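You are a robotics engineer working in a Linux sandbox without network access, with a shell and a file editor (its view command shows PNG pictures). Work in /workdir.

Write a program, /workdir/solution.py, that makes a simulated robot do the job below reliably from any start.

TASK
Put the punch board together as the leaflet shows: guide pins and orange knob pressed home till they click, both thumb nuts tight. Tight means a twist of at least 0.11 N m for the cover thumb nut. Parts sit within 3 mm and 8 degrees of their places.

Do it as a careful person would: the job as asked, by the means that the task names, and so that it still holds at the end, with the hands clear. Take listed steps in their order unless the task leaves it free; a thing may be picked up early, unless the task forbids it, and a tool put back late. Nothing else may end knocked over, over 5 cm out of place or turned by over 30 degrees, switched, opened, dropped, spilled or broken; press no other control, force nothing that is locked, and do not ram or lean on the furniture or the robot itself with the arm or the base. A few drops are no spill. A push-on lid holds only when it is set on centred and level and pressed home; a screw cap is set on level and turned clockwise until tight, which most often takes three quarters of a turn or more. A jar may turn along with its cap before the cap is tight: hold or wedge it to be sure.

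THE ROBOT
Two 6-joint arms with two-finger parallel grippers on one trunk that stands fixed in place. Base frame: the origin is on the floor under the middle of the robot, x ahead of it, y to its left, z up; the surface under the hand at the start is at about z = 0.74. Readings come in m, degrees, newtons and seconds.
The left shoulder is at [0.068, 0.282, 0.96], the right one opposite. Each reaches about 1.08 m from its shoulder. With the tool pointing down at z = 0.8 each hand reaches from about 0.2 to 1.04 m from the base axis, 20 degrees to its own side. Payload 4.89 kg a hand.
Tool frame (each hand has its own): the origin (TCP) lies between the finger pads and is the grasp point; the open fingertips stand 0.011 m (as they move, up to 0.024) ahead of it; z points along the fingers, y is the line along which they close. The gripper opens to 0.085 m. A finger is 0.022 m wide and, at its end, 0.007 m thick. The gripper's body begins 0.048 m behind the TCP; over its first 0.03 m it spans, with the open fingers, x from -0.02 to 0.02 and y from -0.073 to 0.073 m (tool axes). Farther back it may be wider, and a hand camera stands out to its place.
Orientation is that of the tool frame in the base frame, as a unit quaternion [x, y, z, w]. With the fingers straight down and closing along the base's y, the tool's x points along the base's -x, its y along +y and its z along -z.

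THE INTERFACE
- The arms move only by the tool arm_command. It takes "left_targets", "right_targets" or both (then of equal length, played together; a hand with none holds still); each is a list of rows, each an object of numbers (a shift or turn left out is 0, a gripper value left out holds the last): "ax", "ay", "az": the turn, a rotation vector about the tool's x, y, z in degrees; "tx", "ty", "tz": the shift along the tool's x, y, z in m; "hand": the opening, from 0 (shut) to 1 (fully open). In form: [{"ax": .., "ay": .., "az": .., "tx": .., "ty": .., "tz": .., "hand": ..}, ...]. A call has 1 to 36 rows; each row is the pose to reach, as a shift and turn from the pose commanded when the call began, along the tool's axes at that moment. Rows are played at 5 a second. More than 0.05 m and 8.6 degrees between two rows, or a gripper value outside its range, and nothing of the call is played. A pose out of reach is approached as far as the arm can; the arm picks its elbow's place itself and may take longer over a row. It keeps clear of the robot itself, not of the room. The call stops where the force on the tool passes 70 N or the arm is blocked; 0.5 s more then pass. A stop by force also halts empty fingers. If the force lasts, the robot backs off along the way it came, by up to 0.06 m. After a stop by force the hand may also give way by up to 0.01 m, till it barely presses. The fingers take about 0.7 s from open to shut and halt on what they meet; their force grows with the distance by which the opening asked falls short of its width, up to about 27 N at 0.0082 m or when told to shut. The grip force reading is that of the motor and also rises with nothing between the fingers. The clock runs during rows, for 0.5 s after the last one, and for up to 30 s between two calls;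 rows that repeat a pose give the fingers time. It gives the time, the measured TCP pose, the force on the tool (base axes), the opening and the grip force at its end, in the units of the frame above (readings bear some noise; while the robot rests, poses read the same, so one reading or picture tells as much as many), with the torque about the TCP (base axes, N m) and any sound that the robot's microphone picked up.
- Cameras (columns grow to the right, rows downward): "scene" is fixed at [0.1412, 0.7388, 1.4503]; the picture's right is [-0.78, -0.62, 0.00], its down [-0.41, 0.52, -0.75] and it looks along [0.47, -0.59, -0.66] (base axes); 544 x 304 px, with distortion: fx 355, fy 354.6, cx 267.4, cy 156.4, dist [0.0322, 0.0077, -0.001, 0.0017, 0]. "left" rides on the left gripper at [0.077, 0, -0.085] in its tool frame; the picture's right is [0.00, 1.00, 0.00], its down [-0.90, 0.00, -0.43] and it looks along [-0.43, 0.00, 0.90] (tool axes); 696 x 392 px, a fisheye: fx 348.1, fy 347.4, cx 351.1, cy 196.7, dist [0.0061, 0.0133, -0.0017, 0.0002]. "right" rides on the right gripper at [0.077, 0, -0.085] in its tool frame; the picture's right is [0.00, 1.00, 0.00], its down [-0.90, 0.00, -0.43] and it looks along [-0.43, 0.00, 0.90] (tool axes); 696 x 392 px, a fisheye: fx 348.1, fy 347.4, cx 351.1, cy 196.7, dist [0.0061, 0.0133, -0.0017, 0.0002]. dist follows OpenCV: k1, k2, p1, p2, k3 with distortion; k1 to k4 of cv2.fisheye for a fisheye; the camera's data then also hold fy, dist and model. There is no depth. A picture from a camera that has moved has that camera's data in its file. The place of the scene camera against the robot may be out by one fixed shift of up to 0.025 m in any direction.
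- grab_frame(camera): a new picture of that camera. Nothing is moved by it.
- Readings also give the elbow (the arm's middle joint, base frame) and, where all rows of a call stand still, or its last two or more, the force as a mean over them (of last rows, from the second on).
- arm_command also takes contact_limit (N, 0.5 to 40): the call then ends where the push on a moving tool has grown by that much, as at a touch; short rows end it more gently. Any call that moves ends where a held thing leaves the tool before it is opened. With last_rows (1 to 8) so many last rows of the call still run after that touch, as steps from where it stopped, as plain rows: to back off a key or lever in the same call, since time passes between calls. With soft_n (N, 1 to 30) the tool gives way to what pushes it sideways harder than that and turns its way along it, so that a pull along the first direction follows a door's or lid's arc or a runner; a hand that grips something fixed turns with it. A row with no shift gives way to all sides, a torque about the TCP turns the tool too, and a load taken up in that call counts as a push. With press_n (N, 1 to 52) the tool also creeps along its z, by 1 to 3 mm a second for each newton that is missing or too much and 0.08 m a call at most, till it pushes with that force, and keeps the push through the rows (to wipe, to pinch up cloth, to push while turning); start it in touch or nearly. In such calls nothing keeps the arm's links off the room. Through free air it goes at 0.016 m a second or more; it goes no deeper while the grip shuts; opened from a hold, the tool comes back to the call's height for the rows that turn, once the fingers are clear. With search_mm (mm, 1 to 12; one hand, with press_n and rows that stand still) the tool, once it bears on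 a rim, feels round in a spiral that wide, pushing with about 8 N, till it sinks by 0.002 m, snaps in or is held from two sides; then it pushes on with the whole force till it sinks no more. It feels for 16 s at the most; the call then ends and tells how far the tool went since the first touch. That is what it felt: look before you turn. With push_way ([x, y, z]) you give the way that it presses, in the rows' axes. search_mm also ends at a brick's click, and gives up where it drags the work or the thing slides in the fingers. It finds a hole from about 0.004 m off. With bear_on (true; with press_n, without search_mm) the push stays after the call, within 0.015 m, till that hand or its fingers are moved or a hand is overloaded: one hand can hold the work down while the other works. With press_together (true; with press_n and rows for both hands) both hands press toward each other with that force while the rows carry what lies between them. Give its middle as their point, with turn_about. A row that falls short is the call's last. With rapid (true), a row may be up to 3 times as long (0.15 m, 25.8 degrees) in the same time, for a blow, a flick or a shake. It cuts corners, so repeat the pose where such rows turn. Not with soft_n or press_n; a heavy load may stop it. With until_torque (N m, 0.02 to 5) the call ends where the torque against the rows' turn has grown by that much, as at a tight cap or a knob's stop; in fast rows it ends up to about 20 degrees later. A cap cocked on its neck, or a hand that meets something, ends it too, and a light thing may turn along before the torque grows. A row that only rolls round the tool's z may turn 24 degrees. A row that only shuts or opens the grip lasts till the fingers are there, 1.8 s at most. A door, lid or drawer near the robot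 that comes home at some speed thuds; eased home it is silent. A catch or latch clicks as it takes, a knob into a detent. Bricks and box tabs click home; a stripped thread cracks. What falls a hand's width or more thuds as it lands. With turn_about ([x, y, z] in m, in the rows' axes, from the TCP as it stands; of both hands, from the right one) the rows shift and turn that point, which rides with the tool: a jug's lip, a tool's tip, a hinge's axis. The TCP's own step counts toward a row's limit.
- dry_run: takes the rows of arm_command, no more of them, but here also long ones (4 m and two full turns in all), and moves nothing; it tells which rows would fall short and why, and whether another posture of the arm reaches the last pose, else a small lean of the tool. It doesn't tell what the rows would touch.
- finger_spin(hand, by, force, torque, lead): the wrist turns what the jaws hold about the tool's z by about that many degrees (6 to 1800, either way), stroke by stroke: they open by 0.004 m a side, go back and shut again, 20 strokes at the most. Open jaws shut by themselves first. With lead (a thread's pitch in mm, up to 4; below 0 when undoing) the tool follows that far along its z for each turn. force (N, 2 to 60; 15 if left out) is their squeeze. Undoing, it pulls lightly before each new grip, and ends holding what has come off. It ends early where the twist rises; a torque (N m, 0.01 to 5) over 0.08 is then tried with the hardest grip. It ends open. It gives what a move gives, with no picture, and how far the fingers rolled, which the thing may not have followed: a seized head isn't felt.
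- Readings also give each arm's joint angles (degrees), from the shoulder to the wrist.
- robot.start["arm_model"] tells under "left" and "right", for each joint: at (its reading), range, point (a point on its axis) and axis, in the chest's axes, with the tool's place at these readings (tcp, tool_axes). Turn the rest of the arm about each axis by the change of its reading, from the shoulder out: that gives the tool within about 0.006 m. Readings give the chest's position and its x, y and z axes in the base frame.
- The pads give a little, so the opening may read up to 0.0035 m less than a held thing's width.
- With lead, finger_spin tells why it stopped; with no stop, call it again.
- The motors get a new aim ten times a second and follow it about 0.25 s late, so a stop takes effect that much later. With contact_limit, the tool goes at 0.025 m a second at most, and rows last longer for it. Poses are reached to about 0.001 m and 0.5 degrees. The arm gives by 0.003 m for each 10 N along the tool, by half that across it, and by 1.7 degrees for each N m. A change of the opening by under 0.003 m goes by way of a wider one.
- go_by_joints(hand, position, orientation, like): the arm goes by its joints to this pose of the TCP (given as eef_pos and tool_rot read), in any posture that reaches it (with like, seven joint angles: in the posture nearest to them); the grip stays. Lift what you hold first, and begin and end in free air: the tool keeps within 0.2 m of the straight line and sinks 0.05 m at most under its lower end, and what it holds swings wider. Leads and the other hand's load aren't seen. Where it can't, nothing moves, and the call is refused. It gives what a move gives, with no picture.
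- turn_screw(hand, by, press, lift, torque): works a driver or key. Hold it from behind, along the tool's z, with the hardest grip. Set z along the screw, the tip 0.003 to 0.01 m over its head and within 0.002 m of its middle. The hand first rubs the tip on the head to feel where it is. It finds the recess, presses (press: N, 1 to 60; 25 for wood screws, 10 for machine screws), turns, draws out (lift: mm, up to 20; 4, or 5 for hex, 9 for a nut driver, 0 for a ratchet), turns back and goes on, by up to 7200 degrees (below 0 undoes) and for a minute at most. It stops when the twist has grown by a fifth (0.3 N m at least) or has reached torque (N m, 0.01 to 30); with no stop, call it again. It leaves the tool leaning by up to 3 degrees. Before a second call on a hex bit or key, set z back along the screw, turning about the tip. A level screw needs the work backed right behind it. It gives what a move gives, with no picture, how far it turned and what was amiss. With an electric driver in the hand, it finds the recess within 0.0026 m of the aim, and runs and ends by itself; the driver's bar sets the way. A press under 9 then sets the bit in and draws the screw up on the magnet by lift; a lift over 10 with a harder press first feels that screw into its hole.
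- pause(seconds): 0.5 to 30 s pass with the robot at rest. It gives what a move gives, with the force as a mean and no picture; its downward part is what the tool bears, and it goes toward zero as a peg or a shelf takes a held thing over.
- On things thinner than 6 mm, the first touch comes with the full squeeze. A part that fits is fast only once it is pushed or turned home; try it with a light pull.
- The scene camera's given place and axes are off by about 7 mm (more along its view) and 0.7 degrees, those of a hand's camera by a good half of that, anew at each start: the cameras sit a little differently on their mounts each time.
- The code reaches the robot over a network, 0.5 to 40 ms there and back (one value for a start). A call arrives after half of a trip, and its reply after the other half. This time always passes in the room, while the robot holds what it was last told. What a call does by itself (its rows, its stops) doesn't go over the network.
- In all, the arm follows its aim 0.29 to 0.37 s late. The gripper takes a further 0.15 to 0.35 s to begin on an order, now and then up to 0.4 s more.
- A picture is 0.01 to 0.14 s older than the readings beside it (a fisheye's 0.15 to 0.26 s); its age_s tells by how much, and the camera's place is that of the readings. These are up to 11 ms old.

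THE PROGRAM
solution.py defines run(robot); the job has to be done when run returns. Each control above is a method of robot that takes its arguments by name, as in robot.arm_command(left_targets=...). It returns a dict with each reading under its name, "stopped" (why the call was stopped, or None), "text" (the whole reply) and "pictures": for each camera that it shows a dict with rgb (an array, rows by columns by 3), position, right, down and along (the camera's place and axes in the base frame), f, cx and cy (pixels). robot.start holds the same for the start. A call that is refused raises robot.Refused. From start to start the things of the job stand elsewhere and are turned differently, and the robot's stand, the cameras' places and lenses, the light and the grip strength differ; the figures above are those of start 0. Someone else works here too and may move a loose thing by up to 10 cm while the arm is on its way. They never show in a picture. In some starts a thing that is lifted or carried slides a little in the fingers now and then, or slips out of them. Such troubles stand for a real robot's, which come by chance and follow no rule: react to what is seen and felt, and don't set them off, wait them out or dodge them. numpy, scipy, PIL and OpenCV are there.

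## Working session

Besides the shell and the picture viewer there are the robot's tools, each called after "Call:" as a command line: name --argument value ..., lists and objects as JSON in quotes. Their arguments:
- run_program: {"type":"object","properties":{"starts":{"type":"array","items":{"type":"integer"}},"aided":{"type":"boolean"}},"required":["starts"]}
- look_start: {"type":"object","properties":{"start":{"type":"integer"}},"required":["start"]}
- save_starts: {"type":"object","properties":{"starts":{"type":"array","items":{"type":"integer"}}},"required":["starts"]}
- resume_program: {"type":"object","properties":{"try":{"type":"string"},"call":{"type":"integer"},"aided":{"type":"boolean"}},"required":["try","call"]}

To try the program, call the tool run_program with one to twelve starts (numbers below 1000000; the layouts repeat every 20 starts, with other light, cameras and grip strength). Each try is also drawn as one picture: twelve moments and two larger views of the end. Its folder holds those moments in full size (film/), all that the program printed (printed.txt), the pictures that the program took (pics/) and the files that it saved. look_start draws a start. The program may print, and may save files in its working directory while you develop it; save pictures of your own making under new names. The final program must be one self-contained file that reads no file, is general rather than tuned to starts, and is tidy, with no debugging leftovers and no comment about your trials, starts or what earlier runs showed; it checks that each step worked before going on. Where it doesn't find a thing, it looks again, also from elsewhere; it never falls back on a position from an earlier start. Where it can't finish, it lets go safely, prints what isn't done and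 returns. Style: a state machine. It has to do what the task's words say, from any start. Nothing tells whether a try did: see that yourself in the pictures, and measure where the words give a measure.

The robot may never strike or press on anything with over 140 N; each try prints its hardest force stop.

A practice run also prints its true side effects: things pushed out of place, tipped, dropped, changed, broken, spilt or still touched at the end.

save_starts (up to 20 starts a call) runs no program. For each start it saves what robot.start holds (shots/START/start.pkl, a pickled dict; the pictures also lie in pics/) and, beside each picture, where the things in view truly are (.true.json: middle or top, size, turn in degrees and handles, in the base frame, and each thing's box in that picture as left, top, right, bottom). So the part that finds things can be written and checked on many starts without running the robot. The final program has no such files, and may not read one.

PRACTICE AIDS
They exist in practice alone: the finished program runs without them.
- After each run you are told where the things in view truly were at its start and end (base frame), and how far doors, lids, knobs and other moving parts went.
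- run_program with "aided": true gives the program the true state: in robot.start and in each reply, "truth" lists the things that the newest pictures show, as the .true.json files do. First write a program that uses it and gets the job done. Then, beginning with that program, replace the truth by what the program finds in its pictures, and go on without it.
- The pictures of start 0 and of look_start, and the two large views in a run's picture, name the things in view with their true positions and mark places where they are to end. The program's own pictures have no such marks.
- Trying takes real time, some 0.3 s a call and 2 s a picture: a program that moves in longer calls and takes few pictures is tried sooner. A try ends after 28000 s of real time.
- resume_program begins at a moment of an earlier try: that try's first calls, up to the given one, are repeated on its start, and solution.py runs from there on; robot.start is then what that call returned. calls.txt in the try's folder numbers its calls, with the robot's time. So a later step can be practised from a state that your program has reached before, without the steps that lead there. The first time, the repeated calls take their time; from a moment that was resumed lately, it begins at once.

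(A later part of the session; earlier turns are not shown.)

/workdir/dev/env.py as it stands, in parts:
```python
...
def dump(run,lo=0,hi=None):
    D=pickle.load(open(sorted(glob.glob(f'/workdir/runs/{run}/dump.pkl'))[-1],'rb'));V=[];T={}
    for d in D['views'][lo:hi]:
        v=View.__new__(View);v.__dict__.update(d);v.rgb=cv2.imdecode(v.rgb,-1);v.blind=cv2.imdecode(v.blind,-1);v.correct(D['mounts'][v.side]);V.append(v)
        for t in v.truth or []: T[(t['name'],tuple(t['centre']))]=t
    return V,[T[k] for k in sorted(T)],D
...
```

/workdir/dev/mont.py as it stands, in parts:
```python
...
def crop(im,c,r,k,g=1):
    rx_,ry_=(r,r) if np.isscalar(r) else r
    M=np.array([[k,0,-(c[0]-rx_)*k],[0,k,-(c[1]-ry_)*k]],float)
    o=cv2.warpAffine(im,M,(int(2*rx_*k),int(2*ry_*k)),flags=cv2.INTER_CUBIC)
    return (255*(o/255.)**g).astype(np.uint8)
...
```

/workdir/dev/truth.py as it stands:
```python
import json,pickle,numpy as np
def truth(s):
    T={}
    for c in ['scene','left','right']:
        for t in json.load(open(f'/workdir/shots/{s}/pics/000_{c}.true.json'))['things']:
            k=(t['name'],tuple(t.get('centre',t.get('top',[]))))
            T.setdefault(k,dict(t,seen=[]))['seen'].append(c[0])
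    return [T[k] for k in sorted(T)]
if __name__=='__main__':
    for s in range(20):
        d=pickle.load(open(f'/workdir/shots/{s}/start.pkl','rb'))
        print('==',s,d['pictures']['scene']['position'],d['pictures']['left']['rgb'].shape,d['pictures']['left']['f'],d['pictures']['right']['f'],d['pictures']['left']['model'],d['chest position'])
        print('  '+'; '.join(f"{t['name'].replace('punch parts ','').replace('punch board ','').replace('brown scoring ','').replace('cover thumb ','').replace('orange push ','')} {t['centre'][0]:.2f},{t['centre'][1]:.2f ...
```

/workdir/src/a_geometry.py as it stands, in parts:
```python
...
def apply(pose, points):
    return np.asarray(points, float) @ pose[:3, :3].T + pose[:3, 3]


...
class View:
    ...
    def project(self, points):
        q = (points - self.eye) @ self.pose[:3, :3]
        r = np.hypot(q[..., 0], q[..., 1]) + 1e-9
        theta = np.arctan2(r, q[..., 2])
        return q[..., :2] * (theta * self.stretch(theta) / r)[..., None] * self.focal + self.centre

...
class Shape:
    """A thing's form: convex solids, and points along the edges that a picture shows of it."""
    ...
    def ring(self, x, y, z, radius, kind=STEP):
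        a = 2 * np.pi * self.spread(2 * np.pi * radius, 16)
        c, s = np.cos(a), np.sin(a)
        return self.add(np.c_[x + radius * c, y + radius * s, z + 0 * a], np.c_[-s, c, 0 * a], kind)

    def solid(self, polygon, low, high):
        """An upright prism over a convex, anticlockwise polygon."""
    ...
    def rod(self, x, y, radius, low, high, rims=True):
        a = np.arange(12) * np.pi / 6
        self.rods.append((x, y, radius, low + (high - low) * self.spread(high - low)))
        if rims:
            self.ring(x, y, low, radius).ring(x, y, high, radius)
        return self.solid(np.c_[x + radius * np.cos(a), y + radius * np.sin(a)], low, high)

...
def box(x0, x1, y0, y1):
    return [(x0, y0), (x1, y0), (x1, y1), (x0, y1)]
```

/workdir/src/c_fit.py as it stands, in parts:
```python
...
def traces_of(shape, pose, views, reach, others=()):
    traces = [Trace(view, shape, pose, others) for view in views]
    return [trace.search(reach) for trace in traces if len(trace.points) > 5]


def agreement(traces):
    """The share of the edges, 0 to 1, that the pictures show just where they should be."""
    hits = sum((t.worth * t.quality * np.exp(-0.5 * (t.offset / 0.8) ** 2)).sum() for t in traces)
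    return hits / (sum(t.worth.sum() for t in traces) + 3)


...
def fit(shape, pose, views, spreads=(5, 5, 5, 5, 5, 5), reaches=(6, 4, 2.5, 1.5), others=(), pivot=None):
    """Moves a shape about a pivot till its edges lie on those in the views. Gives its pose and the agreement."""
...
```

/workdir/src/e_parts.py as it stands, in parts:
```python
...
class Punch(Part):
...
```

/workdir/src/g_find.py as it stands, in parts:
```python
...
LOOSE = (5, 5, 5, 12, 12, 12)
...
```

```bash
cd /workdir && cat shots/0/pics/000_scene.true.json | head -c 2500; echo; python3 - <<'EOF'
exec(open('/workdir/dev/env.py').read())
V,T,D=dump('010_start31',50,52)
for t in V[-1].truth: print(t)
EOF
```

```text
{"time_s": 0.0, "things": [{"name": "punch board base", "centre": [0.68, -0.031, 0.772], "size": [0.26, 0.188, 0.064], "yaw": -90.0, "tilt": 0, "foot_top_z": [0.74, 0.804], "box": [240, 99, 334, 165]}, {"name": "die block", "centre": [0.663, 0.213, 0.753], "size": [0.048, 0.048, 0.015], "yaw": 142.0, "tilt": 0, "foot_top_z": [0.746, 0.761], "box": [232, 164, 251, 181]}, {"name": "coil spring", "centre": [0.607, 0.328, 0.753], "size": [0.012, 0.012, 0.014], "yaw": -4.0, "tilt": 0, "foot_top_z": [0.746, 0.76], "box": [225, 203, 230, 210]}, {"name": "inch fence", "centre": [0.539, 0.469, 0.745], "size": [0.103, 0.026, 0.01], "yaw": -62.0, "tilt": 0, "foot_top_z": [0.74, 0.75], "box": [193, 240, 219, 285]}, {"name": "coil spring", "centre": [0.705, 0.453, 0.747], "size": [0.012, 0.012, 0.014], "yaw": -80.0, "tilt": 0, "foot_top_z": [0.74, 0.754], "box": [161, 216, 167, 223]}, {"name": "centimetre fence", "centre": [0.499, 0.14, 0.749], "size": [0.103, 0.026, 0.01], "yaw": 158.0, "tilt": 5, "foot_top_z": [0.74, 0.758], "box": [291, 170, 320, 201]}, {"name": "notch punch", "centre": [0.573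, -0.216, 0.764], "size": [0.044, 0.039, 0.036], "yaw": 139.0, "tilt": 0, "foot_top_z": [0.746, 0.782], "box": [340, 105, 355, 119]}, {"name": "head cover", "centre": [0.774, -0.239, 0.761], "size": [0.124, 0.052, 0.034], "yaw": -144.0, "tilt": 3, "foot_top_z": [0.74, 0.781], "box": [284, 83, 319, 98]}, {"name": "brown scoring stylus", "centre": [0.73, -0.43, 0.8], "size": [0.012, 0.012, 0.107], "yaw": -90.0, "tilt": 0, "foot_top_z": [0.746, 0.853], "box": [337, 52, 342, 74]}, {"name": "guide pin", "centre": [0.556, 0.354, 0.765], "size": [0.006, 0.006, 0.038], "yaw": -85.0, "tilt": 0, "foot_top_z": [0.746, 0.784], "box": [233, 214, 237, 223]}, {"name": "guide pin", "centre": [0.56, 0.304, 0.765], "size": [0.006, 0.006, 0.038], "yaw": -85.0, "tilt": 0, "foot_top_z": [0.746, 0.784], "box": [246, 201, 249, 210]}, {"name": "cover thumb nut", "centre": [0.865, -0.394, 0.747], "size": [0.022, 0.022, 0.014], "yaw": -51.0, "tilt": 0, "foot_top_z": [0.74, 0.754], "box": [302, 69, 306, 74]}, {"name": "cover thumb nut", "centre": [0.735, -0.341, 0.753], "size": [0.022, 0.022, 0.014], "yaw": -86.0, "tilt": 0, "foot_top_z": [0.746, 0.76], "box": [322, 83, 328, 88]}, {"name": "orange push knob", "centre": [0.495, -0.138, 0.753], "size": [0.03, 0.03, 0.026], "yaw": -40.0, "tilt": 0, "foot_top_z": [0.74, 0.766], "box": [350, 130, 361, 141]}, {"name": "second punch parts board", "centre": [0.6
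{'name': 'punch board base', 'centre': [0.66, 0.039, 0.772], 'size': [0.26, 0.188, 0.064], 'yaw': -159.0, 'tilt': 0, 'foot_top_z': [0.74, 0.804]}
{'name': 'die block', 'centre': [0.676, -0.002, 0.752], 'size': [0.048, 0.048, 0.015], 'yaw': -158.0, 'tilt': 0, 'foot_top_z': [0.745, 0.76]}
{'name': 'coil spring', 'centre': [0.814, 0.231, 0.747], 'size': [0.012, 0.012, 0.014], 'yaw': -12.0, 'tilt': 0, 'foot_top_z': [0.74, 0.754]}
{'name': 'inch fence', 'centre': [0.498, 0.353, 0.745], 'size': [0.103, 0.026, 0.01], 'yaw': -79.0, 'tilt': 0, 'foot_top_z': [0.74, 0.75]}
{'name': 'coil spring', 'centre': [0.593, 0.466, 0.747], 'size': [0.012, 0.012, 0.014], 'yaw': 177.0, 'tilt': 0, 'foot_top_z': [0.74, 0.754]}
{'name': 'centimetre fence', 'centre': [0.826, 0.504, 0.745], 'size': [0.103, 0.026, 0.01], 'yaw': -39.0, 'tilt': 0, 'foot_top_z': [0.74, 0.75]}
{'name': 'notch punch', 'centre': [0.602, -0.376, 0.757], 'size': [0.044, 0.039, 0.036], 'yaw': -111.0, 'tilt': 36, 'foot_top_z': [0.731, 0.783]}
{'name': 'head cover', 'centre': [0.508, -0.182, 0.758], 'size': [0.124, 0.052, 0.034], 'yaw': 79.0, 'tilt': 3, 'foot_top_z': [0.74, 0.776]}
{'name': 'brown scoring stylus', 'centre': [0.746, -0.356, 0.8], 'size': [0.012, 0.012, 0.107], 'yaw': -88.0, 'tilt': 0, 'foot_top_z': [0.746, 0.853]}
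{'name': 'guide pin', 'centre': [0.575, 0.42, 0.765], 'size': [0.006, 0.006, 0.038], 'yaw': -90.0, 'tilt': 0, 'foot_top_z': [0.746, 0.784]}
{'name': 'guide pin', 'centre': [0.692, -0.008, 0.769], 'size': [0.006, 0.006, 0.038], 'yaw': -105.0, 'tilt': 2, 'foot_top_z': [0.75, 0.788]}
{'name': 'cover thumb nut', 'centre': [0.905, -0.272, 0.747], 'size': [0.022, 0.022, 0.014], 'yaw': 45.0, 'tilt': 0, 'foot_top_z': [0.74, 0.754]}
{'name': 'cover thumb nut', 'centre': [0.654, -0.433, 0.747], 'size': [0.022, 0.022, 0.014], 'yaw': 62.0, 'tilt': 0, 'foot_top_z': [0.74, 0.754]}
{'name': 'orange push knob', 'centre': [0.705, -0.238, 0.759], 'size': [0.03, 0.03, 0.026], 'yaw': -35.0, 'tilt': 0, 'foot_top_z': [0.746, 0.772]}
{'name': 'first punch parts board', 'centre': [0.645, 0.325, 0.749], 'size': [0.26, 0.24, 0.018], 'yaw': -90.0, 'tilt': 0, 'foot_top_z': [0.74, 0.758]}
{'name': 'second punch parts board', 'centre': [0.658, -0.265, 0.754], 'size': [0.26, 0.24, 0.028], 'yaw': -88.0, 'tilt': 0, 'foot_top_z': [0.74, 0.768]}
```

```bash
cd /workdir && grep -o -E "^#[0-9]+|heard: .*" runs/010_start3?/replies.txt | grep -B1 heard | tr '\n' ' '; echo; grep "left the tool" runs/010_start*/replies.txt | cut -c1-500; grep -E "^\[(38[2-9]|39[0-8]) " runs/010_start31/log.txt | cut -c1-170; grep -n -E "STATE (pick|insert|check) .*spring|gripped|inhand" runs/010_start36/log.txt | sed -n 13,28p | cut -c1-200
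```

```text
runs/010_start31/replies.txt:#116 runs/010_start31/replies.txt:heard: snap -- runs/010_start31/replies.txt:#145 runs/010_start31/replies.txt:heard: snap -- runs/010_start36/replies.txt:#117 runs/010_start36/replies.txt:heard: snap -- runs/010_start36/replies.txt:#146 runs/010_start36/replies.txt:heard: snap 
runs/010_start36/replies.txt:#170 t: 360.6 | right_eef_pos: [0.7167, -0.023, 0.8653] | right_tool_rot: [-0.506, 0.863, 0.002, 0.0] | right_force: [0.1, 0.0, 0.6] | right_moment: [-0.03, -0.01, 0.01] | right_width: 0.0 | right_grip_force: 21.7 | right_joint angles: [21.0, 44.2, 0.0, 69.5, 113.7, 89.7, -39.8] | right joints allow a turn about the tool's z of: [210.0, -130.0] | stopped in row 10 (right hand): the held thing left the tool; the commanded pose is now the measured one
[382 t1000 v127] inhand [-0.98 -0.06  0.94] [ 0.14 -0.62  0.  ] 0.67 w 29.40 expect [ 705.92 -238.15  808.8 ] TRUE [ 706. -238.  809.] tilt 0 z [0.796, 0.822]
[382 t1000 v127] STATE insert orange knob
[385 t1004 v128] inhand [-1.15  0.03  1.22] [ 0.11 -0.63  0.  ] 0.70 w 29.40 expect [673.95   0.44 825.  ] TRUE [674.   0. 825.] tilt 0 z [0.812, 0.839]
[385 t1004 v128] base at hover (659.2 37.9 739.9 | -158.8 0.0 0.0) 0.89
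[386 t1006 v128] hover None [ 0.28 -0.13 14.4 ] F [-0.6  0.4  0.6] w 29.40 None
[387 t1009 v128] entry None [ 0.76 -0.11  6.5 ] F [-0.7  0.6  3.7] w 29.40 None
[388 t1010 v128] home stopped in row 4 (right hand): the force on the tool changed [0.46 0.19 6.2 ] F [0.  1.5 1.9] w 29.40 None
[389 t1012 v128] press 12 None [0.18 1.21 5.1 ] F [-1.52  2.96 10.32] w 29.40 None
[390 t1015 v128] press 20 None [0.32 2.47 3.8 ] F [-3.64  4.04 18.37] w 29.40 None
[391 t1017 v128] press 30 None [ 1.76  3.47 -0.6 ] F [-2.84  6.19 26.8 ] w 29.40 None
[393 t1022 v128]    aim lost [ 2.99 -1.93 15.96  0.29  0.77  0.  ]
[394 t1024 v128] STATE check orange knob
[398 t1029 v130] base (659.4 38.1 739.9 | -158.8 0.0 0.0) 0.85
[398 t1029 v130]    seat die block (-0.1 45.0 5.8 | 0.4 0.6 7.8) 0.76 
[398 t1029 v130]    seat left guide pin (-13.2 54.7 5.9 | 1.2 -0.0 0.0) 0.00 
[398 t1029 v130]    seat right guide pin (12.8 55.3 5.9 | 1.2 -0.0 0.0) 0.00 
[398 t1029 v130]    seat left spring (-13.2 54.7 19.5 | 1.2 -0.0 0.0) 0.00 
[398 t1029 v130]    seat right spring (12.8 55.3 19.5 | 1.2 -0.0 0.0) 0.00 
[398 t1029 v130]    seat notch punch (-0.2 55.0 14.4 | 1.2 -0.0 0.0) 0.00 
[398 t1029 v130]    seat inch fence (-78.2 55.4 9.6 | 179.9 -0.5 -0.6) 0.83 
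[398 t1029 v130]    seat centimetre fence (78.6 54.8 9.6 | -0.5 0.3 0.7) 0.87 
[398 t1029 v130]    seat head cover (1.1 45.7 20.6 | 0.0 0.0 0.7) 0.56 
[398 t1029 v130]    seat left thumb nut (-50.2 54.8 54.6 | -3.2 1.2 -1.3) 0.64 
[398 t1029 v130]    seat right thumb nut (49.6 55.3 54.5 | 6.1 1.6 0.9) 0.57 
[398 t1029 v130]    seat orange knob (-4.4 41.3 46.4 | 7.0 10.7 3.5) 0.44 TRUE [674.   1. 800.] tilt 12 z [0.783, 0.817]
[398 t1029 v130] STATE next_part orange knob
[398 t1029 v130] STATE locate stylus
117:[159 t332 v60] STATE pick left spring
121:[165 t354 v61] gripped 11.10 [ 0.05 -0.15  0.02] (0.7 0.0 26.9 | -0.0 0.0 180.0)
122:[166 t354 v62] inhand [-1.09  0.14  1.23] [0.04 0.5  0.  ] 0.59 w 11.10 expect [666.76 207.95 752.6 ] TRUE [666. 208. 753.] tilt 0 z [0.746, 0.76]
123:[169 t358 v63] inhand [-0.88 -0.03  1.14] [-0.04 -0.29 -0.  ] 0.66 w 11.10 expect [666.66 208.65 801.7 ] TRUE [666. 208. 802.] tilt 0 z [0.795, 0.809]
124:[169 t358 v63] STATE insert left spring
125:[172 t363 v64] inhand [0. 0. 0.] [-0. -0. -0.] 0.00 w 0.00 expect [721.23 -36.81 818.79] TRUE [637.  51. 756.] tilt 90 z [0.748, 0.764]
131:[178 t390 v64] STATE check left spring
142:[187 t408 v68] STATE pick right spring
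146:[192 t422 v69] gripped 12.10 [-0.01 -0.13  0.1 ] (-0.9 0.0 27.0 | -0.0 0.0 180.0)
147:[193 t422 v70] inhand [-1.61 -0.    2.12] [ 0.01 -0.44  0.  ] 0.56 w 12.10 expect [817.03 258.99 752.6 ] TRUE [817. 259. 753.] tilt 1 z [0.746, 0.76]
148:[196 t426 v71] inhand [-1.85 -0.13  1.99] [-0.06  0.2   0.01] 0.57 w 12.10 expect [819.33 259.19 801.7 ] TRUE [819. 259. 802.] tilt 1 z [0.795, 0.809]
149:[196 t426 v71] STATE insert right spring
150:[199 t436 v72] inhand [-0.88  0.05  1.59] [-0.02 -2.16 -0.  ] 0.56 w 12.10 expect [716.4  -64.34 818.  ] TRUE [717. -64. 818.] tilt 1 z [0.811, 0.825]
155:[205 t450 v72] STATE check right spring
171:[219 t480 v77] gripped 43.70 [-0.14 -0.1   0.13] (4.1 0.0 38.8 | -90.0 0.0 165.0)
172:[220 t480 v78] inhand [-0.03  0.36  0.31] [ 0.19 -0.12  0.19] 0.78 w 43.70 expect [ 528.4  -302.05  750.36] TRUE [ 528. -302.  751.] tilt 36 z [0.725, 0.777]
```

Call:
resume_program --try "010_start31" --call 424 --aided true

```text
start 31: the program ran to its end; ended at 1267 s after 55 calls; force stops 2, the hardest at 70 N; side effects: none; picture: runs/012_start31/film.png
truly, at the start (base frame, m): punch board base middle [0.663, 0.037, 0.772], turned -160.0 degrees; die block middle [0.659, 0.37, 0.753], turned 168.0 degrees; coil spring middle [0.814, 0.231, 0.747], turned -12.0 degrees; inch fence middle [0.498, 0.353, 0.745], turned -79.0 degrees; coil spring middle [0.593, 0.466, 0.747], turned 177.0 degrees; centimetre fence middle [0.826, 0.504, 0.745], turned -39.0 degrees; notch punch middle [0.602, -0.376, 0.757], turned -111.0 degrees; head cover middle [0.508, -0.182, 0.758], turned 79.0 degrees; brown scoring stylus middle [0.746, -0.356, 0.8], turned -88.0 degrees; guide pin middle [0.575, 0.42, 0.765], turned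 -90.0 degrees; guide pin middle [0.575, 0.37, 0.765], turned -90.0 degrees; cover thumb nut middle [0.905, -0.272, 0.747], turned 45.0 degrees; cover thumb nut middle [0.654, -0.433, 0.747], turned 62.0 degrees; orange push knob middle [0.705, -0.238, 0.759], turned -35.0 degrees; first punch parts board middle [0.645, 0.325, 0.749], turned -90.0 degrees; second punch parts board middle [0.658, -0.265, 0.754], turned -88.0 degrees
truly, at the end (base frame, m): punch board base middle [0.658, 0.04, 0.772], turned -159.0 degrees; die block middle [0.674, -0.002, 0.752], turned -159.0 degrees; coil spring middle [0.667, -0.017, 0.767], turned -6.0 degrees; inch fence middle [0.751, 0.017, 0.755], turned -159.0 degrees; centimetre fence middle [0.826, 0.504, 0.745], turned -40.0 degrees; notch punch middle [0.676, -0.003, 0.772], turned -159.0 degrees; head cover middle [0.675, -0.003, 0.777], turned -159.0 degrees; guide pin middle [0.691, -0.006, 0.769], turned -105.0 degrees; cover thumb nut middle [0.724, 0.006, 0.801], turned 65.0 degrees; cover thumb nut middle [0.605, -0.043, 0.757], turned -101.0 degrees; orange push knob middle [0.705, -0.238, 0.759], turned -35.0 degrees; punch board leaflet middle [0.945, 0.033, 0.873], turned -93.0 degrees; second punch parts board middle [0.658, -0.265, 0.754], turned -88.0 degrees; first punch parts board middle [0.645, 0.325, 0.749], turned -90.0 degrees
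 z of: [180.0, -160.0] | stops so far: 2, the hardest at 70 N ['stopped', 'text', 't', 'stops so far', 'truth', 'pictures']
29 [ -0.51   2.43 -25.87] [-3.3   4.94 19.98] 0.1 right joints allow a turn about the tool's z of: [180.0, -160.0] | stops so far: 2, the hardest at 70 N ['stopped', 'text', 't', 'stops so far', 'truth', 'pictures']
30 [ -0.51   2.53 -25.87] [-3.77  5.04 22.13] 0.1 right joints allow a turn about the tool's z of: [180.0, -160.0] | stops so far: 2, the hardest at 70 N ['stopped', 'text', 't', 'stops so far', 'truth', 'pictures']
31 [ -0.61   2.73 -26.17] [-4.31  5.09 23.81] 0.1 right joints allow a turn about the tool's z of: [180.0, -160.0] | stops so far: 2, the hardest at 70 N ['stopped', 'text', 't', 'stops so far', 'truth', 'pictures']
32 [ -0.71   3.23 -26.47] [-4.62  5.6  25.47] 0.1 right joints allow a turn about the tool's z of: [180.0, -160.0] | stops so far: 2, the hardest at 70 N ['stopped', 'text', 't', 'stops so far', 'truth', 'pictures']
33 [ -0.31   3.53 -26.47] [-6.38  5.88 28.05] 0.1 right joints allow a turn about the tool's z of: [180.0, -160.0] | stops so far: 2, the hardest at 70 N ['stopped', 'text', 't', 'stops so far', 'truth', 'pictures']
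34 [ -0.41   4.03 -26.77] [-5.88  4.81 29.6 ] 0.1 right joints allow a turn about the tool's z of: [180.0, -160.0] | stops so far: 2, the hardest at 70 N ['stopped', 'text', 't', 'stops so far', 'truth', 'pictures']
35 [ -0.41   3.93 -26.77] [-5.18  7.03 29.7 ] 0.1 right joints allow a turn about the tool's z of: [180.0, -160.0] | stops so far: 2, the hardest at 70 N ['stopped', 'text', 't', 'stops so far', 'truth', 'pictures']
36 [ -0.41   3.93 -26.77] [-5.95  6.8  31.73] 0.1 right joints allow a turn about the tool's z of: [180.0, -160.0] | stops so far: 2, the hardest at 70 N ['stopped', 'text', 't', 'stops so far', 'truth', 'pictures']
37 [ -0.31   3.93 -26.77] [-6.46  6.6  33.48] 0.1 right joints allow a turn about the tool's z of: [180.0, -160.0] | stops so far: 2, the hardest at 70 N ['stopped', 'text', 't', 'stops so far', 'truth', 'pictures']
38 [ -0.31   3.93 -26.87] [-6.69  6.46 35.74] 0.1 right joints allow a turn about the tool's z of: [180.0, -160.0] | stops so far: 2, the hardest at 70 N ['stopped', 'text', 't', 'stops so far', 'truth', 'pictures']
39 [ -0.21   4.03 -26.87] [-7.15  6.06 38.31] 0.1 right joints allow a turn about the tool's z of: [180.0, -160.0] | stops so far: 2, the hardest at 70 N ['stopped', 'text', 't', 'stops so far', 'truth', 'pictures']
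```

```bash
cd /workdir; sed -E "s/(left|right) joints allow[^]]*\]//" runs/012_start31/printed.txt | head -8 | cut -c1-420; grep -E "^\[(38[5-9]|39[0-9]|40[0-1]) " runs/010_start36/log.txt | grep -v -E "seat (die|left|right|inch|cent)" | cut -c1-170; for s in 31 36; do grep -E "seat notch punch.*TRUE" runs/010_start$s/log.txt; grep -E "(entry|home|search) " runs/010_start$s/log.txt | sed -E 's/stopped in row ([0-9]+)[^[]*/STOP /' | cut -c1-100; done; python3 - <<'EOF'
exec(open('/workdir/dev/env.py').read())
for s in 31,36:
    V,T,D=dump(f'010_start{s}',120,132)
    for v in V[::3]:
        print(s,v.n,[(t['name'][:6],t['centre'],t['tilt'],t['foot_top_z']) for t in v.truth if 'notch' in t['name'] or 'knob' in t['name']])
EOF
```

```text
down  | stops so far: 2, the hardest at 70 N
spin 993.0 [-2.4   1.62 -0.22] stops so far: 2, the hardest at 70 N | fingers rolled: 190.0 | strokes: 4 | stopped: the twist at the wrist rose to the torque asked for the twist at the wrist rose to the torque asked for ['stopped', 'text', 't', 'stops so far', 'fingers rolled', 'strokes', 'truth', 'pictures']
down  | stops so far: 2, the hardest at 70 N
spin 1068.3 [-1.21  1.59  0.5 ] stops so far: 2, the hardest at 70 N | fingers rolled: 900.0 | strokes: 6 None ['stopped', 'text', 't', 'stops so far', 'fingers rolled', 'strokes', 'truth', 'pictures']
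spin 1133.0 [-1.81  1.69  0.4 ] stops so far: 2, the hardest at 70 N | fingers rolled: 900.0 | strokes: 6 None ['stopped', 'text', 't', 'stops so far', 'fingers rolled', 'strokes', 'truth', 'pictures']
spin 1196.8 [-2.51  2.09  0.2 ] stops so far: 2, the hardest at 70 N | fingers rolled: 900.0 | strokes: 6 None ['stopped', 'text', 't', 'stops so far', 'fingers rolled', 'strokes', 'truth', 'pictures']
touch [-0.31  0.13 -6.07] [-0.3  0.4  0.6]  | stops so far: 2, the hardest at 70 N
0 [-0.41  0.03 -7.07] [ 0.   -0.08  0.11] 0.1  | stops so far: 2, the hardest at 70 N ['stopped', 'text', 't', 'stops so far', 'truth', 'pictures']
[385 t1057 v127] inhand [-0.98  0.27  1.25] [-0.07 -0.87  0.02] 0.67 w 30.10 expect [ 829.02 -134.18  801.8 ] TRUE [ 829. -134.  802.] tilt 0 z [0.789, 0.815]
[385 t1057 v127] STATE insert orange knob
[388 t1064 v128] inhand [-1.22  0.26  1.56] [ 0.03 -0.81  0.02] 0.64 w 30.10 expect [703.79 -49.22 825.49] TRUE [704. -50. 826.] tilt 0 z [0.813, 0.839]
[388 t1064 v128] base at hover (663.7 -42.6 739.8 | -98.9 -0.0 0.0) 0.87
[389 t1065 v128] hover None [-1.11 -0.26 14.75] F [-0.6 -0.1 -1. ] w 30.10 None
[390 t1068 v128] entry None [ 1.09 -0.66  5.35] F [-0.1  0.3 -0.5] w 30.10 None
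[391 t1070 v128] home stopped in row 4 (right hand): the force on the tool changed [ 0.03 -0.39  4.15] F [0.2 0.4 0.6] w 30.10 None
[392 t1072 v128] press 12 None [-0.07  0.21  3.55] F [-2.6  -0.38 10.68] w 30.10 None
[393 t1075 v128] press 20 None [0.17 1.26 2.85] F [-3.9  -0.13 18.32] w 30.10 None
[394 t1077 v128] press 30 None [ 0.33  2.13 -0.35] F [-5.66  2.39 27.11] w 30.10 None
[396 t1082 v128]    aim lost [ 1.64 -0.82 15.23 -0.09  0.14  0.  ]
[397 t1084 v128] STATE check orange knob
[401 t1090 v130] base (663.9 -43.0 739.8 | -98.8 -0.0 0.0) 0.88
[401 t1090 v130]    seat notch punch (-0.3 55.0 14.4 | 0.2 0.0 -0.0) 0.00 
[401 t1090 v130]    seat head cover (-0.2 44.9 19.9 | -0.2 0.0 -0.6) 0.68 
[401 t1090 v130]    seat orange knob (-1.6 39.2 42.5 | 0.5 0.1 -2.4) 0.48 TRUE [702. -47. 798.] tilt 3 z [0.784, 0.812]
[401 t1090 v130] STATE next_part orange knob
[401 t1090 v130] STATE locate stylus
[233 t452 v82]    seat notch punch (0.5 55.4 14.9 | 0.9 -1.4 1.9) 0.72 TRUE [676.  -5. 773.] tilt 1 z [0.754, 0.791]
[89 t181 v40] entry STOP [-0.23  0.24  4.84] F [ 0.5 -0.3 -1.4] w 26.10 None
[90 t198 v40] search None [-1.36  2.61  1.25] F [-0.69 -0.41  6.09] w 26.10 None
[115 t242 v48] entry STOP [ 0.06 -0.27  9.59] F [ 0.6  0.1 -1.1] w 5.70 None
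[143 t292 v56] entry None [-0.22 -0.04 10.49] F [-0.8  0.9  3.4] w 6.00 None
[144 t293 v56] home STOP [-0.22  0.06  7.79] F [ 0.9 -0.5 -0.8] w 6.00 None
[172 t341 v64] entry None [-0.63  0.34 18.8 ] F [-0.4 -0.2  0.2] w 11.80 None
[173 t345 v64] home STOP [-0.03 -0.66  0.3 ] F [ 0.  -1.1  0.6] w 11.80 None
[198 t388 v72] entry None [-0.2   0.25 18.9 ] F [ 0.3 -0.5  0.4] w 12.00 None
[199 t392 v72] home STOP [-0.3  -0.05  0.3 ] F [0.2 0.1 0.5] w 12.00 None
[225 t438 v80] entry None [ 0.33 -0.14  4.2 ] F [ 0.   1.  -1.4] w 44.10 None
[226 t440 v80] home STOP [-0.39  0.54  0.61] F [-0.6 -0.2 -0.3] w 44.10 None
[252 t487 v88] entry None [ 0.18 -0.17 49.6 ] F [ 0.6  0.1 -1.4] w 25.90 None
[253 t495 v88] home STOP [ 0.38 -0.47 -0.  ] F [0.3 1.1 1. ] w 25.90 None
[278 t540 v96] entry None [-0.65 -0.06 48.58] F [ 0.7  0.7 -1. ] w 26.00 None
[279 t548 v96] home STOP [-0.75  0.26 -0.1 ] F [-1.1 -0.4 -1.4] w 26.00 None
[306 t604 v104] entry None [ 0.11  0.08 38.77] F [ 0.3  0.  -1. ] w 52.00 None
[307 t610 v104] home STOP [ 0.05 -0.14  0.87] F [ 0.4 -0.5 -1. ] w 52.00 None
[333 t664 v112] entry STOP [ 0.03 -0.77  6.79] F [ 0.7  0.4 -0.5] w 21.10 None
[360 t836 v120] entry STOP [-0.47 -0.19  6.81] F [-0.5 -0.5 -0.6] w 21.50 None
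[387 t1009 v128] entry None [ 0.76 -0.11  6.5 ] F [-0.7  0.6  3.7] w 29.40 None
[388 t1010 v128] home STOP [0.46 0.19 6.2 ] F [0.  1.5 1.9] w 29.40 None
[416 t1063 v136] entry None [-0.66 -0.18 17.15] F [ 0.3 -1.6 -1.2] w 12.00 None
[417 t1066 v136] home STOP [ 0.04 -0.08  0.15] F [ 0.7 -0.3  0.3] w 12.00 None
[236 t515 v82]    seat notch punch (3.5 56.1 13.5 | -0.4 -11.3 2.6) 0.71 TRUE [711. -50. 771.] tilt 11 z [0.749, 0.794]
[89 t190 v40] entry STOP [-0.69 -0.01  6.94] F [ 1.  -0.9 -1.5] w 25.90 None
[90 t208 v40] search None [-0.19  0.69  2.8 ] F [-0.86 -0.44  6.06] w 25.90 None
[115 t252 v48] entry None [-0.07 -0.82 11.05] F [0.  0.3 1.8] w 5.90 None
[116 t254 v48] home STOP [-0.09 -0.7   8.25] F [-0.1  0.3  0.3] w 5.90 None
[144 t305 v56] entry None [-0.05 -1.02 10.35] F [-0.2  0.2  4.8] w 5.60 None
[145 t307 v56] home STOP [ 0.12 -1.17  7.05] F [-0.3 -0.2 -1.3] w 5.60 None
[174 t367 v64] entry STOP [-0.45  0.92 25.55] F [-0.5  0.1  0.7] w 0.00 None
[175 t384 v64] search None [ 2.19  0.95 24.95] F [ 0.07 -0.01  7.88] w 0.00 None
[201 t439 v72] entry STOP [-0.28 -0.81 28.15] F [ 0.5 -0.3  0.4] w 12.10 None
[202 t444 v72] search STOP [ 0.7  -0.88 -0.05] F [-0.28 -0.16  4.65] w 12.10 None
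[228 t494 v80] entry STOP [-0.57  0.06 14.58] F [-0.1  0.6  0.8] w 43.70 None
[229 t504 v80] search STOP [1.55 0.99 0.37] F [-0.17 -0.1   5.56] w 43.70 None
[256 t554 v88] entry None [ 0.51 -0.72 49.21] F [0.5 0.  0. ] w 25.80 None
[257 t562 v88] home STOP [ 0.24 -0.16  0.52] F [ 0.3  0.5 -0.1] w 25.80 None
[283 t614 v96] entry None [-0.11 -0.59 49.02] F [ 1.  -0.5 -0.1] w 26.20 None
[284 t621 v96] home STOP [ 0.69  0.09 -0.06] F [ 0.6 -0.2  0.4] w 26.20 None
[310 t675 v104] entry None [ 0.79 -1.32 41.54] F [ 0.3  0.2 -0.6] w 52.00 None
[311 t681 v104] home STOP [0.08 0.37 0.44] F [-0.8 -0.6  0.5] w 52.00 None
[336 t724 v112] entry STOP [0.03 0.24 6.55] F [ 0.2 -0.5 -0.7] w 22.00 None
[363 t894 v120] entry STOP [-0.98 -0.48  6.55] F [-0.2 -0.1  0.2] w 22.00 None
[390 t1068 v128] entry None [ 1.09 -0.66  5.35] F [-0.1  0.3 -0.5] w 30.10 None
[391 t1070 v128] home STOP [ 0.03 -0.39  4.15] F [0.2 0.4 0.6] w 30.10 None
[419 t1124 v136] entry None [-0.31 -0.71 16.29] F [ 0.1  0.4 -0.6] w 11.90 None
[420 t1128 v136] home STOP [-0.74 -0.19 -0.31] F [0.9 0.7 1.4] w 11.90 None
31 120 [('notch ', [0.676, -0.005, 0.773], 3, [0.753, 0.792]), ('orange', [0.705, -0.238, 0.759], 0, [0.746, 0.772])]
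31 123 [('notch ', [0.676, -0.005, 0.773], 3, [0.753, 0.792]), ('orange', [0.705, -0.238, 0.759], 0, [0.746, 0.772])]
31 126 [('notch ', [0.676, -0.005, 0.773], 3, [0.753, 0.792]), ('orange', [0.706, -0.238, 0.809], 0, [0.796, 0.822])]
31 129 [('notch ', [0.676, -0.004, 0.772], 7, [0.752, 0.793]), ('orange', [0.674, 0.001, 0.8], 12, [0.783, 0.817])]
36 120 [('notch ', [0.71, -0.051, 0.771], 11, [0.748, 0.794]), ('orange', [0.829, -0.134, 0.753], 0, [0.74, 0.766])]
36 123 [('notch ', [0.71, -0.051, 0.771], 11, [0.748, 0.794]), ('orange', [0.829, -0.134, 0.753], 0, [0.74, 0.766])]
36 126 [('notch ', [0.71, -0.051, 0.771], 11, [0.748, 0.794]), ('orange', [0.829, -0.134, 0.802], 0, [0.789, 0.815])]
36 129 [('notch ', [0.709, -0.051, 0.771], 12, [0.747, 0.794]), ('orange', [0.702, -0.047, 0.798], 3, [0.784, 0.812])]
```

```bash
cd /workdir && grep -E "seat .*TRUE" runs/010_start3[16]/log.txt | cut -d' ' -f7- | cut -c1-140; grep -h -E "\] hover \(" runs/010_start3[16]/log.txt | awk '{printf "%s ", $NF}'; python3 - <<'EOF'
exec(open('/workdir/dev/env.py').read())
ims=[]
for s in 31,36:
    V,T,D=dump(f'010_start{s}',78,132);V={v.n:v for v in V}
    for n in 80,104,105,120,128,129:
        S=[x for x in D['snaps'] if x['v']>n][0];B=S['things'][0]['pose'];v=V[n]
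        ims.append(crop(v.rgb,v.project(apply(B,(0,42,45))),45,3.3,.6))
print(len(ims),ims[0].shape)
cv2.imwrite('tmp/a.png',np.vstack([np.hstack(ims[i:i+4]) for i in (0,4,8)])[...,::-1])
EOF
```

```text
seat die block (-0.0 44.1 4.3 | 1.1 -0.2 0.1) 0.90 TRUE [675.  -2. 752.] tilt 0 z [0.745, 0.76]
seat left guide pin (-13.5 53.9 5.9 | 1.2 -0.3 -3.4) 0.61 TRUE [692.  -8. 769.] tilt 2 z [0.75, 0.788]
seat right guide pin (12.7 55.4 9.4 | 1.3 -1.1 -0.2) 0.82 TRUE [668. -18. 769.] tilt 1 z [0.75, 0.788]
seat left spring (-12.7 55.6 19.6 | 1.2 -2.2 2.3) 0.65 TRUE [692.  -8. 767.] tilt 0 z [0.76, 0.774]
seat right spring (12.8 55.5 19.9 | -3.1 -0.4 0.2) 0.53 TRUE [667. -17. 767.] tilt 0 z [0.76, 0.774]
seat notch punch (0.5 55.4 14.9 | 0.9 -1.4 1.9) 0.72 TRUE [676.  -5. 773.] tilt 1 z [0.754, 0.791]
seat inch fence (-78.5 55.3 10.3 | 179.9 0.2 -0.5) 0.90 TRUE [753.  15. 755.] tilt 0 z [0.75, 0.76]
seat centimetre fence (79.2 54.8 10.0 | -0.4 -0.3 0.6) 0.90 TRUE [606. -41. 755.] tilt 0 z [0.75, 0.76]
seat head cover (-0.1 44.7 20.1 | -0.1 0.2 -0.7) 0.67 TRUE [676.  -3. 777.] tilt 0 z [0.76, 0.794]
seat left thumb nut (-50.1 54.8 54.6 | -7.0 0.6 -1.6) 0.61 TRUE [726.   6. 801.] tilt 0 z [0.794, 0.808]
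seat right thumb nut (49.6 55.0 54.9 | 1.2 1.6 0.1) 0.58 TRUE [632. -31. 802.] tilt 0 z [0.795, 0.809]
seat orange knob (-4.4 41.3 46.4 | 7.0 10.7 3.5) 0.44 TRUE [674.   1. 800.] tilt 12 z [0.783, 0.817]
seat stylus (112.6 82.8 10.5 | 0.3 -0.1 -0.2) 0.67 TRUE [585. -80. 804.] tilt 0 z [0.75, 0.857]
seat die block (-0.4 43.9 5.1 | 0.3 0.3 0.0) 0.83 TRUE [708. -50. 752.] tilt 0 z [0.745, 0.76]
seat left guide pin (-12.7 55.1 5.3 | 0.2 0.2 -0.1) 0.61 TRUE [721. -39. 769.] tilt 2 z [0.75, 0.788]
seat right guide pin (14.0 55.7 5.2 | 0.2 -0.2 0.1) 0.57 TRUE [717. -65. 769.] tilt 2 z [0.75, 0.788]
seat left spring (-13.7 56.1 23.4 | 1.5 6.1 7.8) 0.37 TRUE [637.  51. 756.] tilt 90 z [0.748, 0.764]
seat right spring (13.5 56.4 20.1 | -0.1 -2.8 3.9) 0.61 TRUE [717. -65. 767.] tilt 0 z [0.76, 0.774]
seat notch punch (3.5 56.1 13.5 | -0.4 -11.3 2.6) 0.71 TRUE [711. -50. 771.] tilt 11 z [0.749, 0.794]
seat inch fence (-79.0 55.5 10.3 | -179.8 0.1 0.6) 0.89 TRUE [731.  26. 755.] tilt 0 z [0.75, 0.76]
seat centimetre fence (78.0 55.4 10.1 | 0.1 0.1 -0.3) 0.92 TRUE [ 707. -129.  755.] tilt 0 z [0.75, 0.76]
seat head cover (-0.4 45.8 19.5 | -0.3 -0.1 0.1) 0.69 TRUE [709. -50. 777.] tilt 0 z [0.76, 0.794]
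seat left thumb nut (-49.8 55.3 55.0 | 2.9 -0.5 1.6) 0.64 TRUE [726.  -2. 802.] tilt 0 z [0.795, 0.809]
seat right thumb nut (49.4 54.7 54.9 | -4.0 2.0 -0.4) 0.63 TRUE [ 711. -101.  801.] tilt 0 z [0.794, 0.808]
seat orange knob (-1.6 39.2 42.5 | 0.5 0.1 -2.4) 0.48 TRUE [702. -47. 798.] tilt 3 z [0.784, 0.812]
seat stylus (112.7 83.7 9.7 | -4.9 -0.4 0.8) 0.66 TRUE [ 729. -167.  804.] tilt 0 z [0.75, 0.857]
0.89 0.58 0.48 0.66 0.51 0.82 0.86 0.89 0.82 0.63 0.63 0.69 0.62 0.89 0.55 0.59 0.44 0.57 0.79 0.91 0.84 0.87 0.61 0.61 0.64 0.61 12 (297, 297, 3)
```

View /workdir/tmp/a.png

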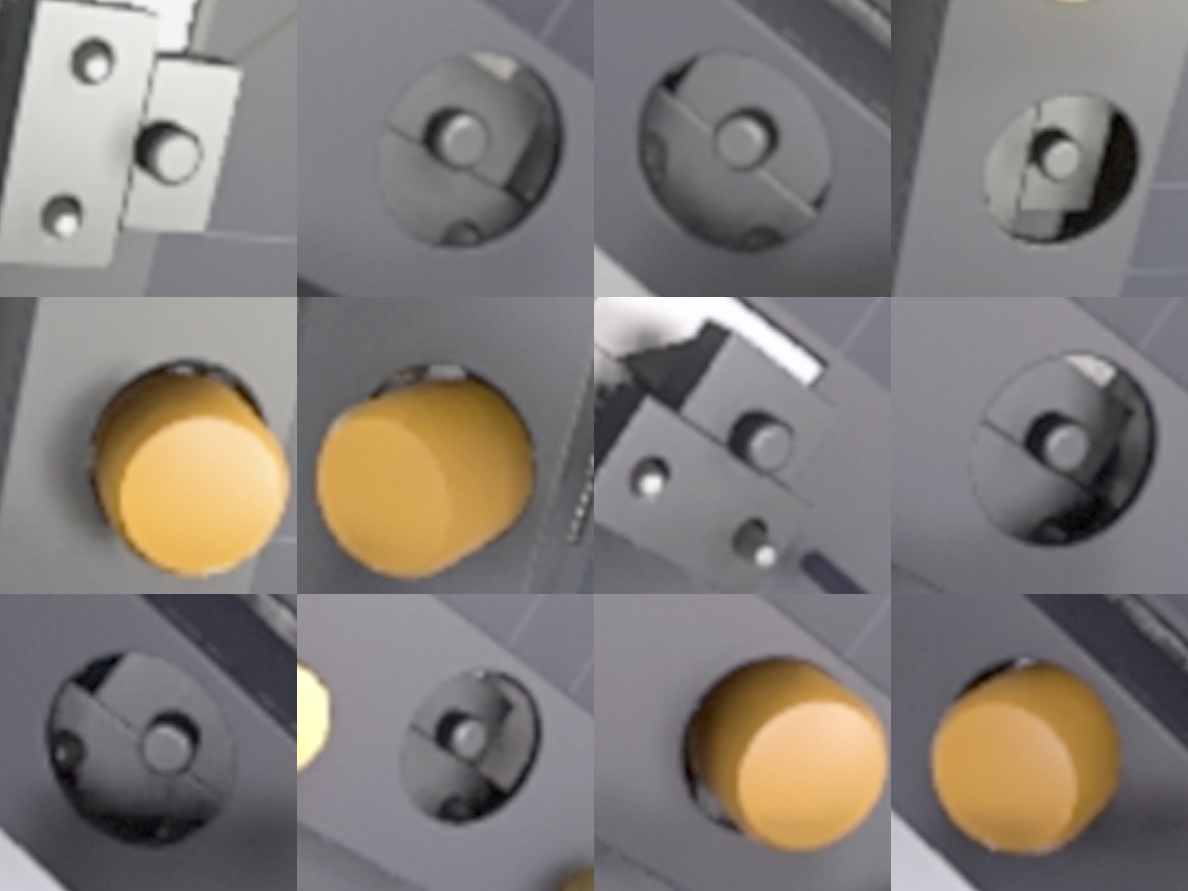

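```bash
cd /workdir && cat > tmp/peg.py <<'EOF'
exec(open('/workdir/dev/env.py').read())
data=[]
for s in 31,36:
    V,T,D=dump(f'010_start{s}',74,82);V={v.n:v for v in V}
    S=[x for x in D['snaps'] if x['v']>=82 and x['state']=='next_part'][0]
    data.append((fit(Punch.shape,S['things'][9]['pose'],[V[80],V[81]],LOOSE)[0],[V[80],V[81]]))
    S=[x for x in D['snaps'] if x['state']=='pick' and x['part']==5][0]
    data.append((fit(Punch.shape,S['things'][9]['pose'],[V[74],V[75]],LOOSE)[0],[V[74],V[75]]))
R=[]
for r in np.arange(3,5.6,.25):
    print('%.2f'%r,np.array([np.mean([agreement(traces_of(Shape(.7).ring(0,-14.9,z,r).solid(box(0,1,0,1),0,1),p,v,2)) for p,v in data]) for z in np.arange(33,37.6,.5)]))
for r in np.arange(4,5.6,.25): print(r,np.mean([agreement(traces_of(Shape(.7).rod(0,-14.9,r,29,34,False).ring(0,-14.9,29,r),p,v,2)) for p,v in data]).round(2),end='; ')
EOF
python3 tmp/peg.py; cat dev/plans.py
```

```text
3.00 [0.28 0.36 0.38 0.34 0.38 0.47 0.51 0.49 0.43 0.37]
3.25 [0.28 0.37 0.42 0.42 0.48 0.53 0.54 0.51 0.43 0.37]
3.50 [0.28 0.37 0.45 0.5  0.57 0.58 0.53 0.51 0.45 0.39]
3.75 [0.28 0.36 0.45 0.54 0.59 0.56 0.49 0.51 0.48 0.4 ]
4.00 [0.28 0.34 0.43 0.52 0.54 0.49 0.48 0.55 0.51 0.41]
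4.25 [0.28 0.33 0.39 0.47 0.45 0.45 0.51 0.58 0.54 0.41]
4.50 [0.3  0.32 0.35 0.4  0.42 0.49 0.55 0.58 0.52 0.42]
4.75 [0.34 0.33 0.32 0.36 0.46 0.56 0.58 0.53 0.48 0.42]
5.00 [0.37 0.33 0.32 0.38 0.51 0.59 0.57 0.45 0.41 0.41]
5.25 [0.39 0.35 0.34 0.41 0.5  0.54 0.5  0.38 0.35 0.4 ]
5.50 [0.39 0.36 0.37 0.41 0.45 0.44 0.41 0.32 0.31 0.39]
4.0 0.24; 4.25 0.37; 4.5 0.55; 4.75 0.71; 5.0 0.76; 5.25 0.68; 5.5 0.49; exec(open('dev/env.py').read())
W=pickle.load(open('tmp/worlds.pkl','rb'))
for s in (SETS[int(sys.argv[1])::2] if len(sys.argv)<3 else map(int,sys.argv[2:])):
    j=Job(Fake(s));t0=time.time();o=[]
    for t in [j.base,j.leaflet,*j.boards,*j.parts]: t.pose=W[s][t.name]
    for p in j.parts:
        if isinstance(p,Spring) and p.pose[2,2]>.7: p.pose=shift(*p.middle[:2],j.ground(p.middle[None])[0])
        r=p.name.split()[-1]+':'
        for _ in range(3):
            q=j.plan_to_seat(p);direct=q.arm
            if not direct: q=j.plan_to_table(p)
            if not q.arm: r+='NONE';break
            r+='%s%.0f/%.0f(%.1f)'%(q.arm.side[0],angle((q.source@q.hold)[:3,2],-UP),angle((q.target@q.hold)[:3,2],-UP),q.cost);p.pose=q.target
            if direct: break
            r+='>[%d,%d]'%tuple(p.middle[:2])
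        p.pose=j.seat_of(p);o.append(r)
    print(s,round(time.time()-t0),' '.join(o),flush=True)
```

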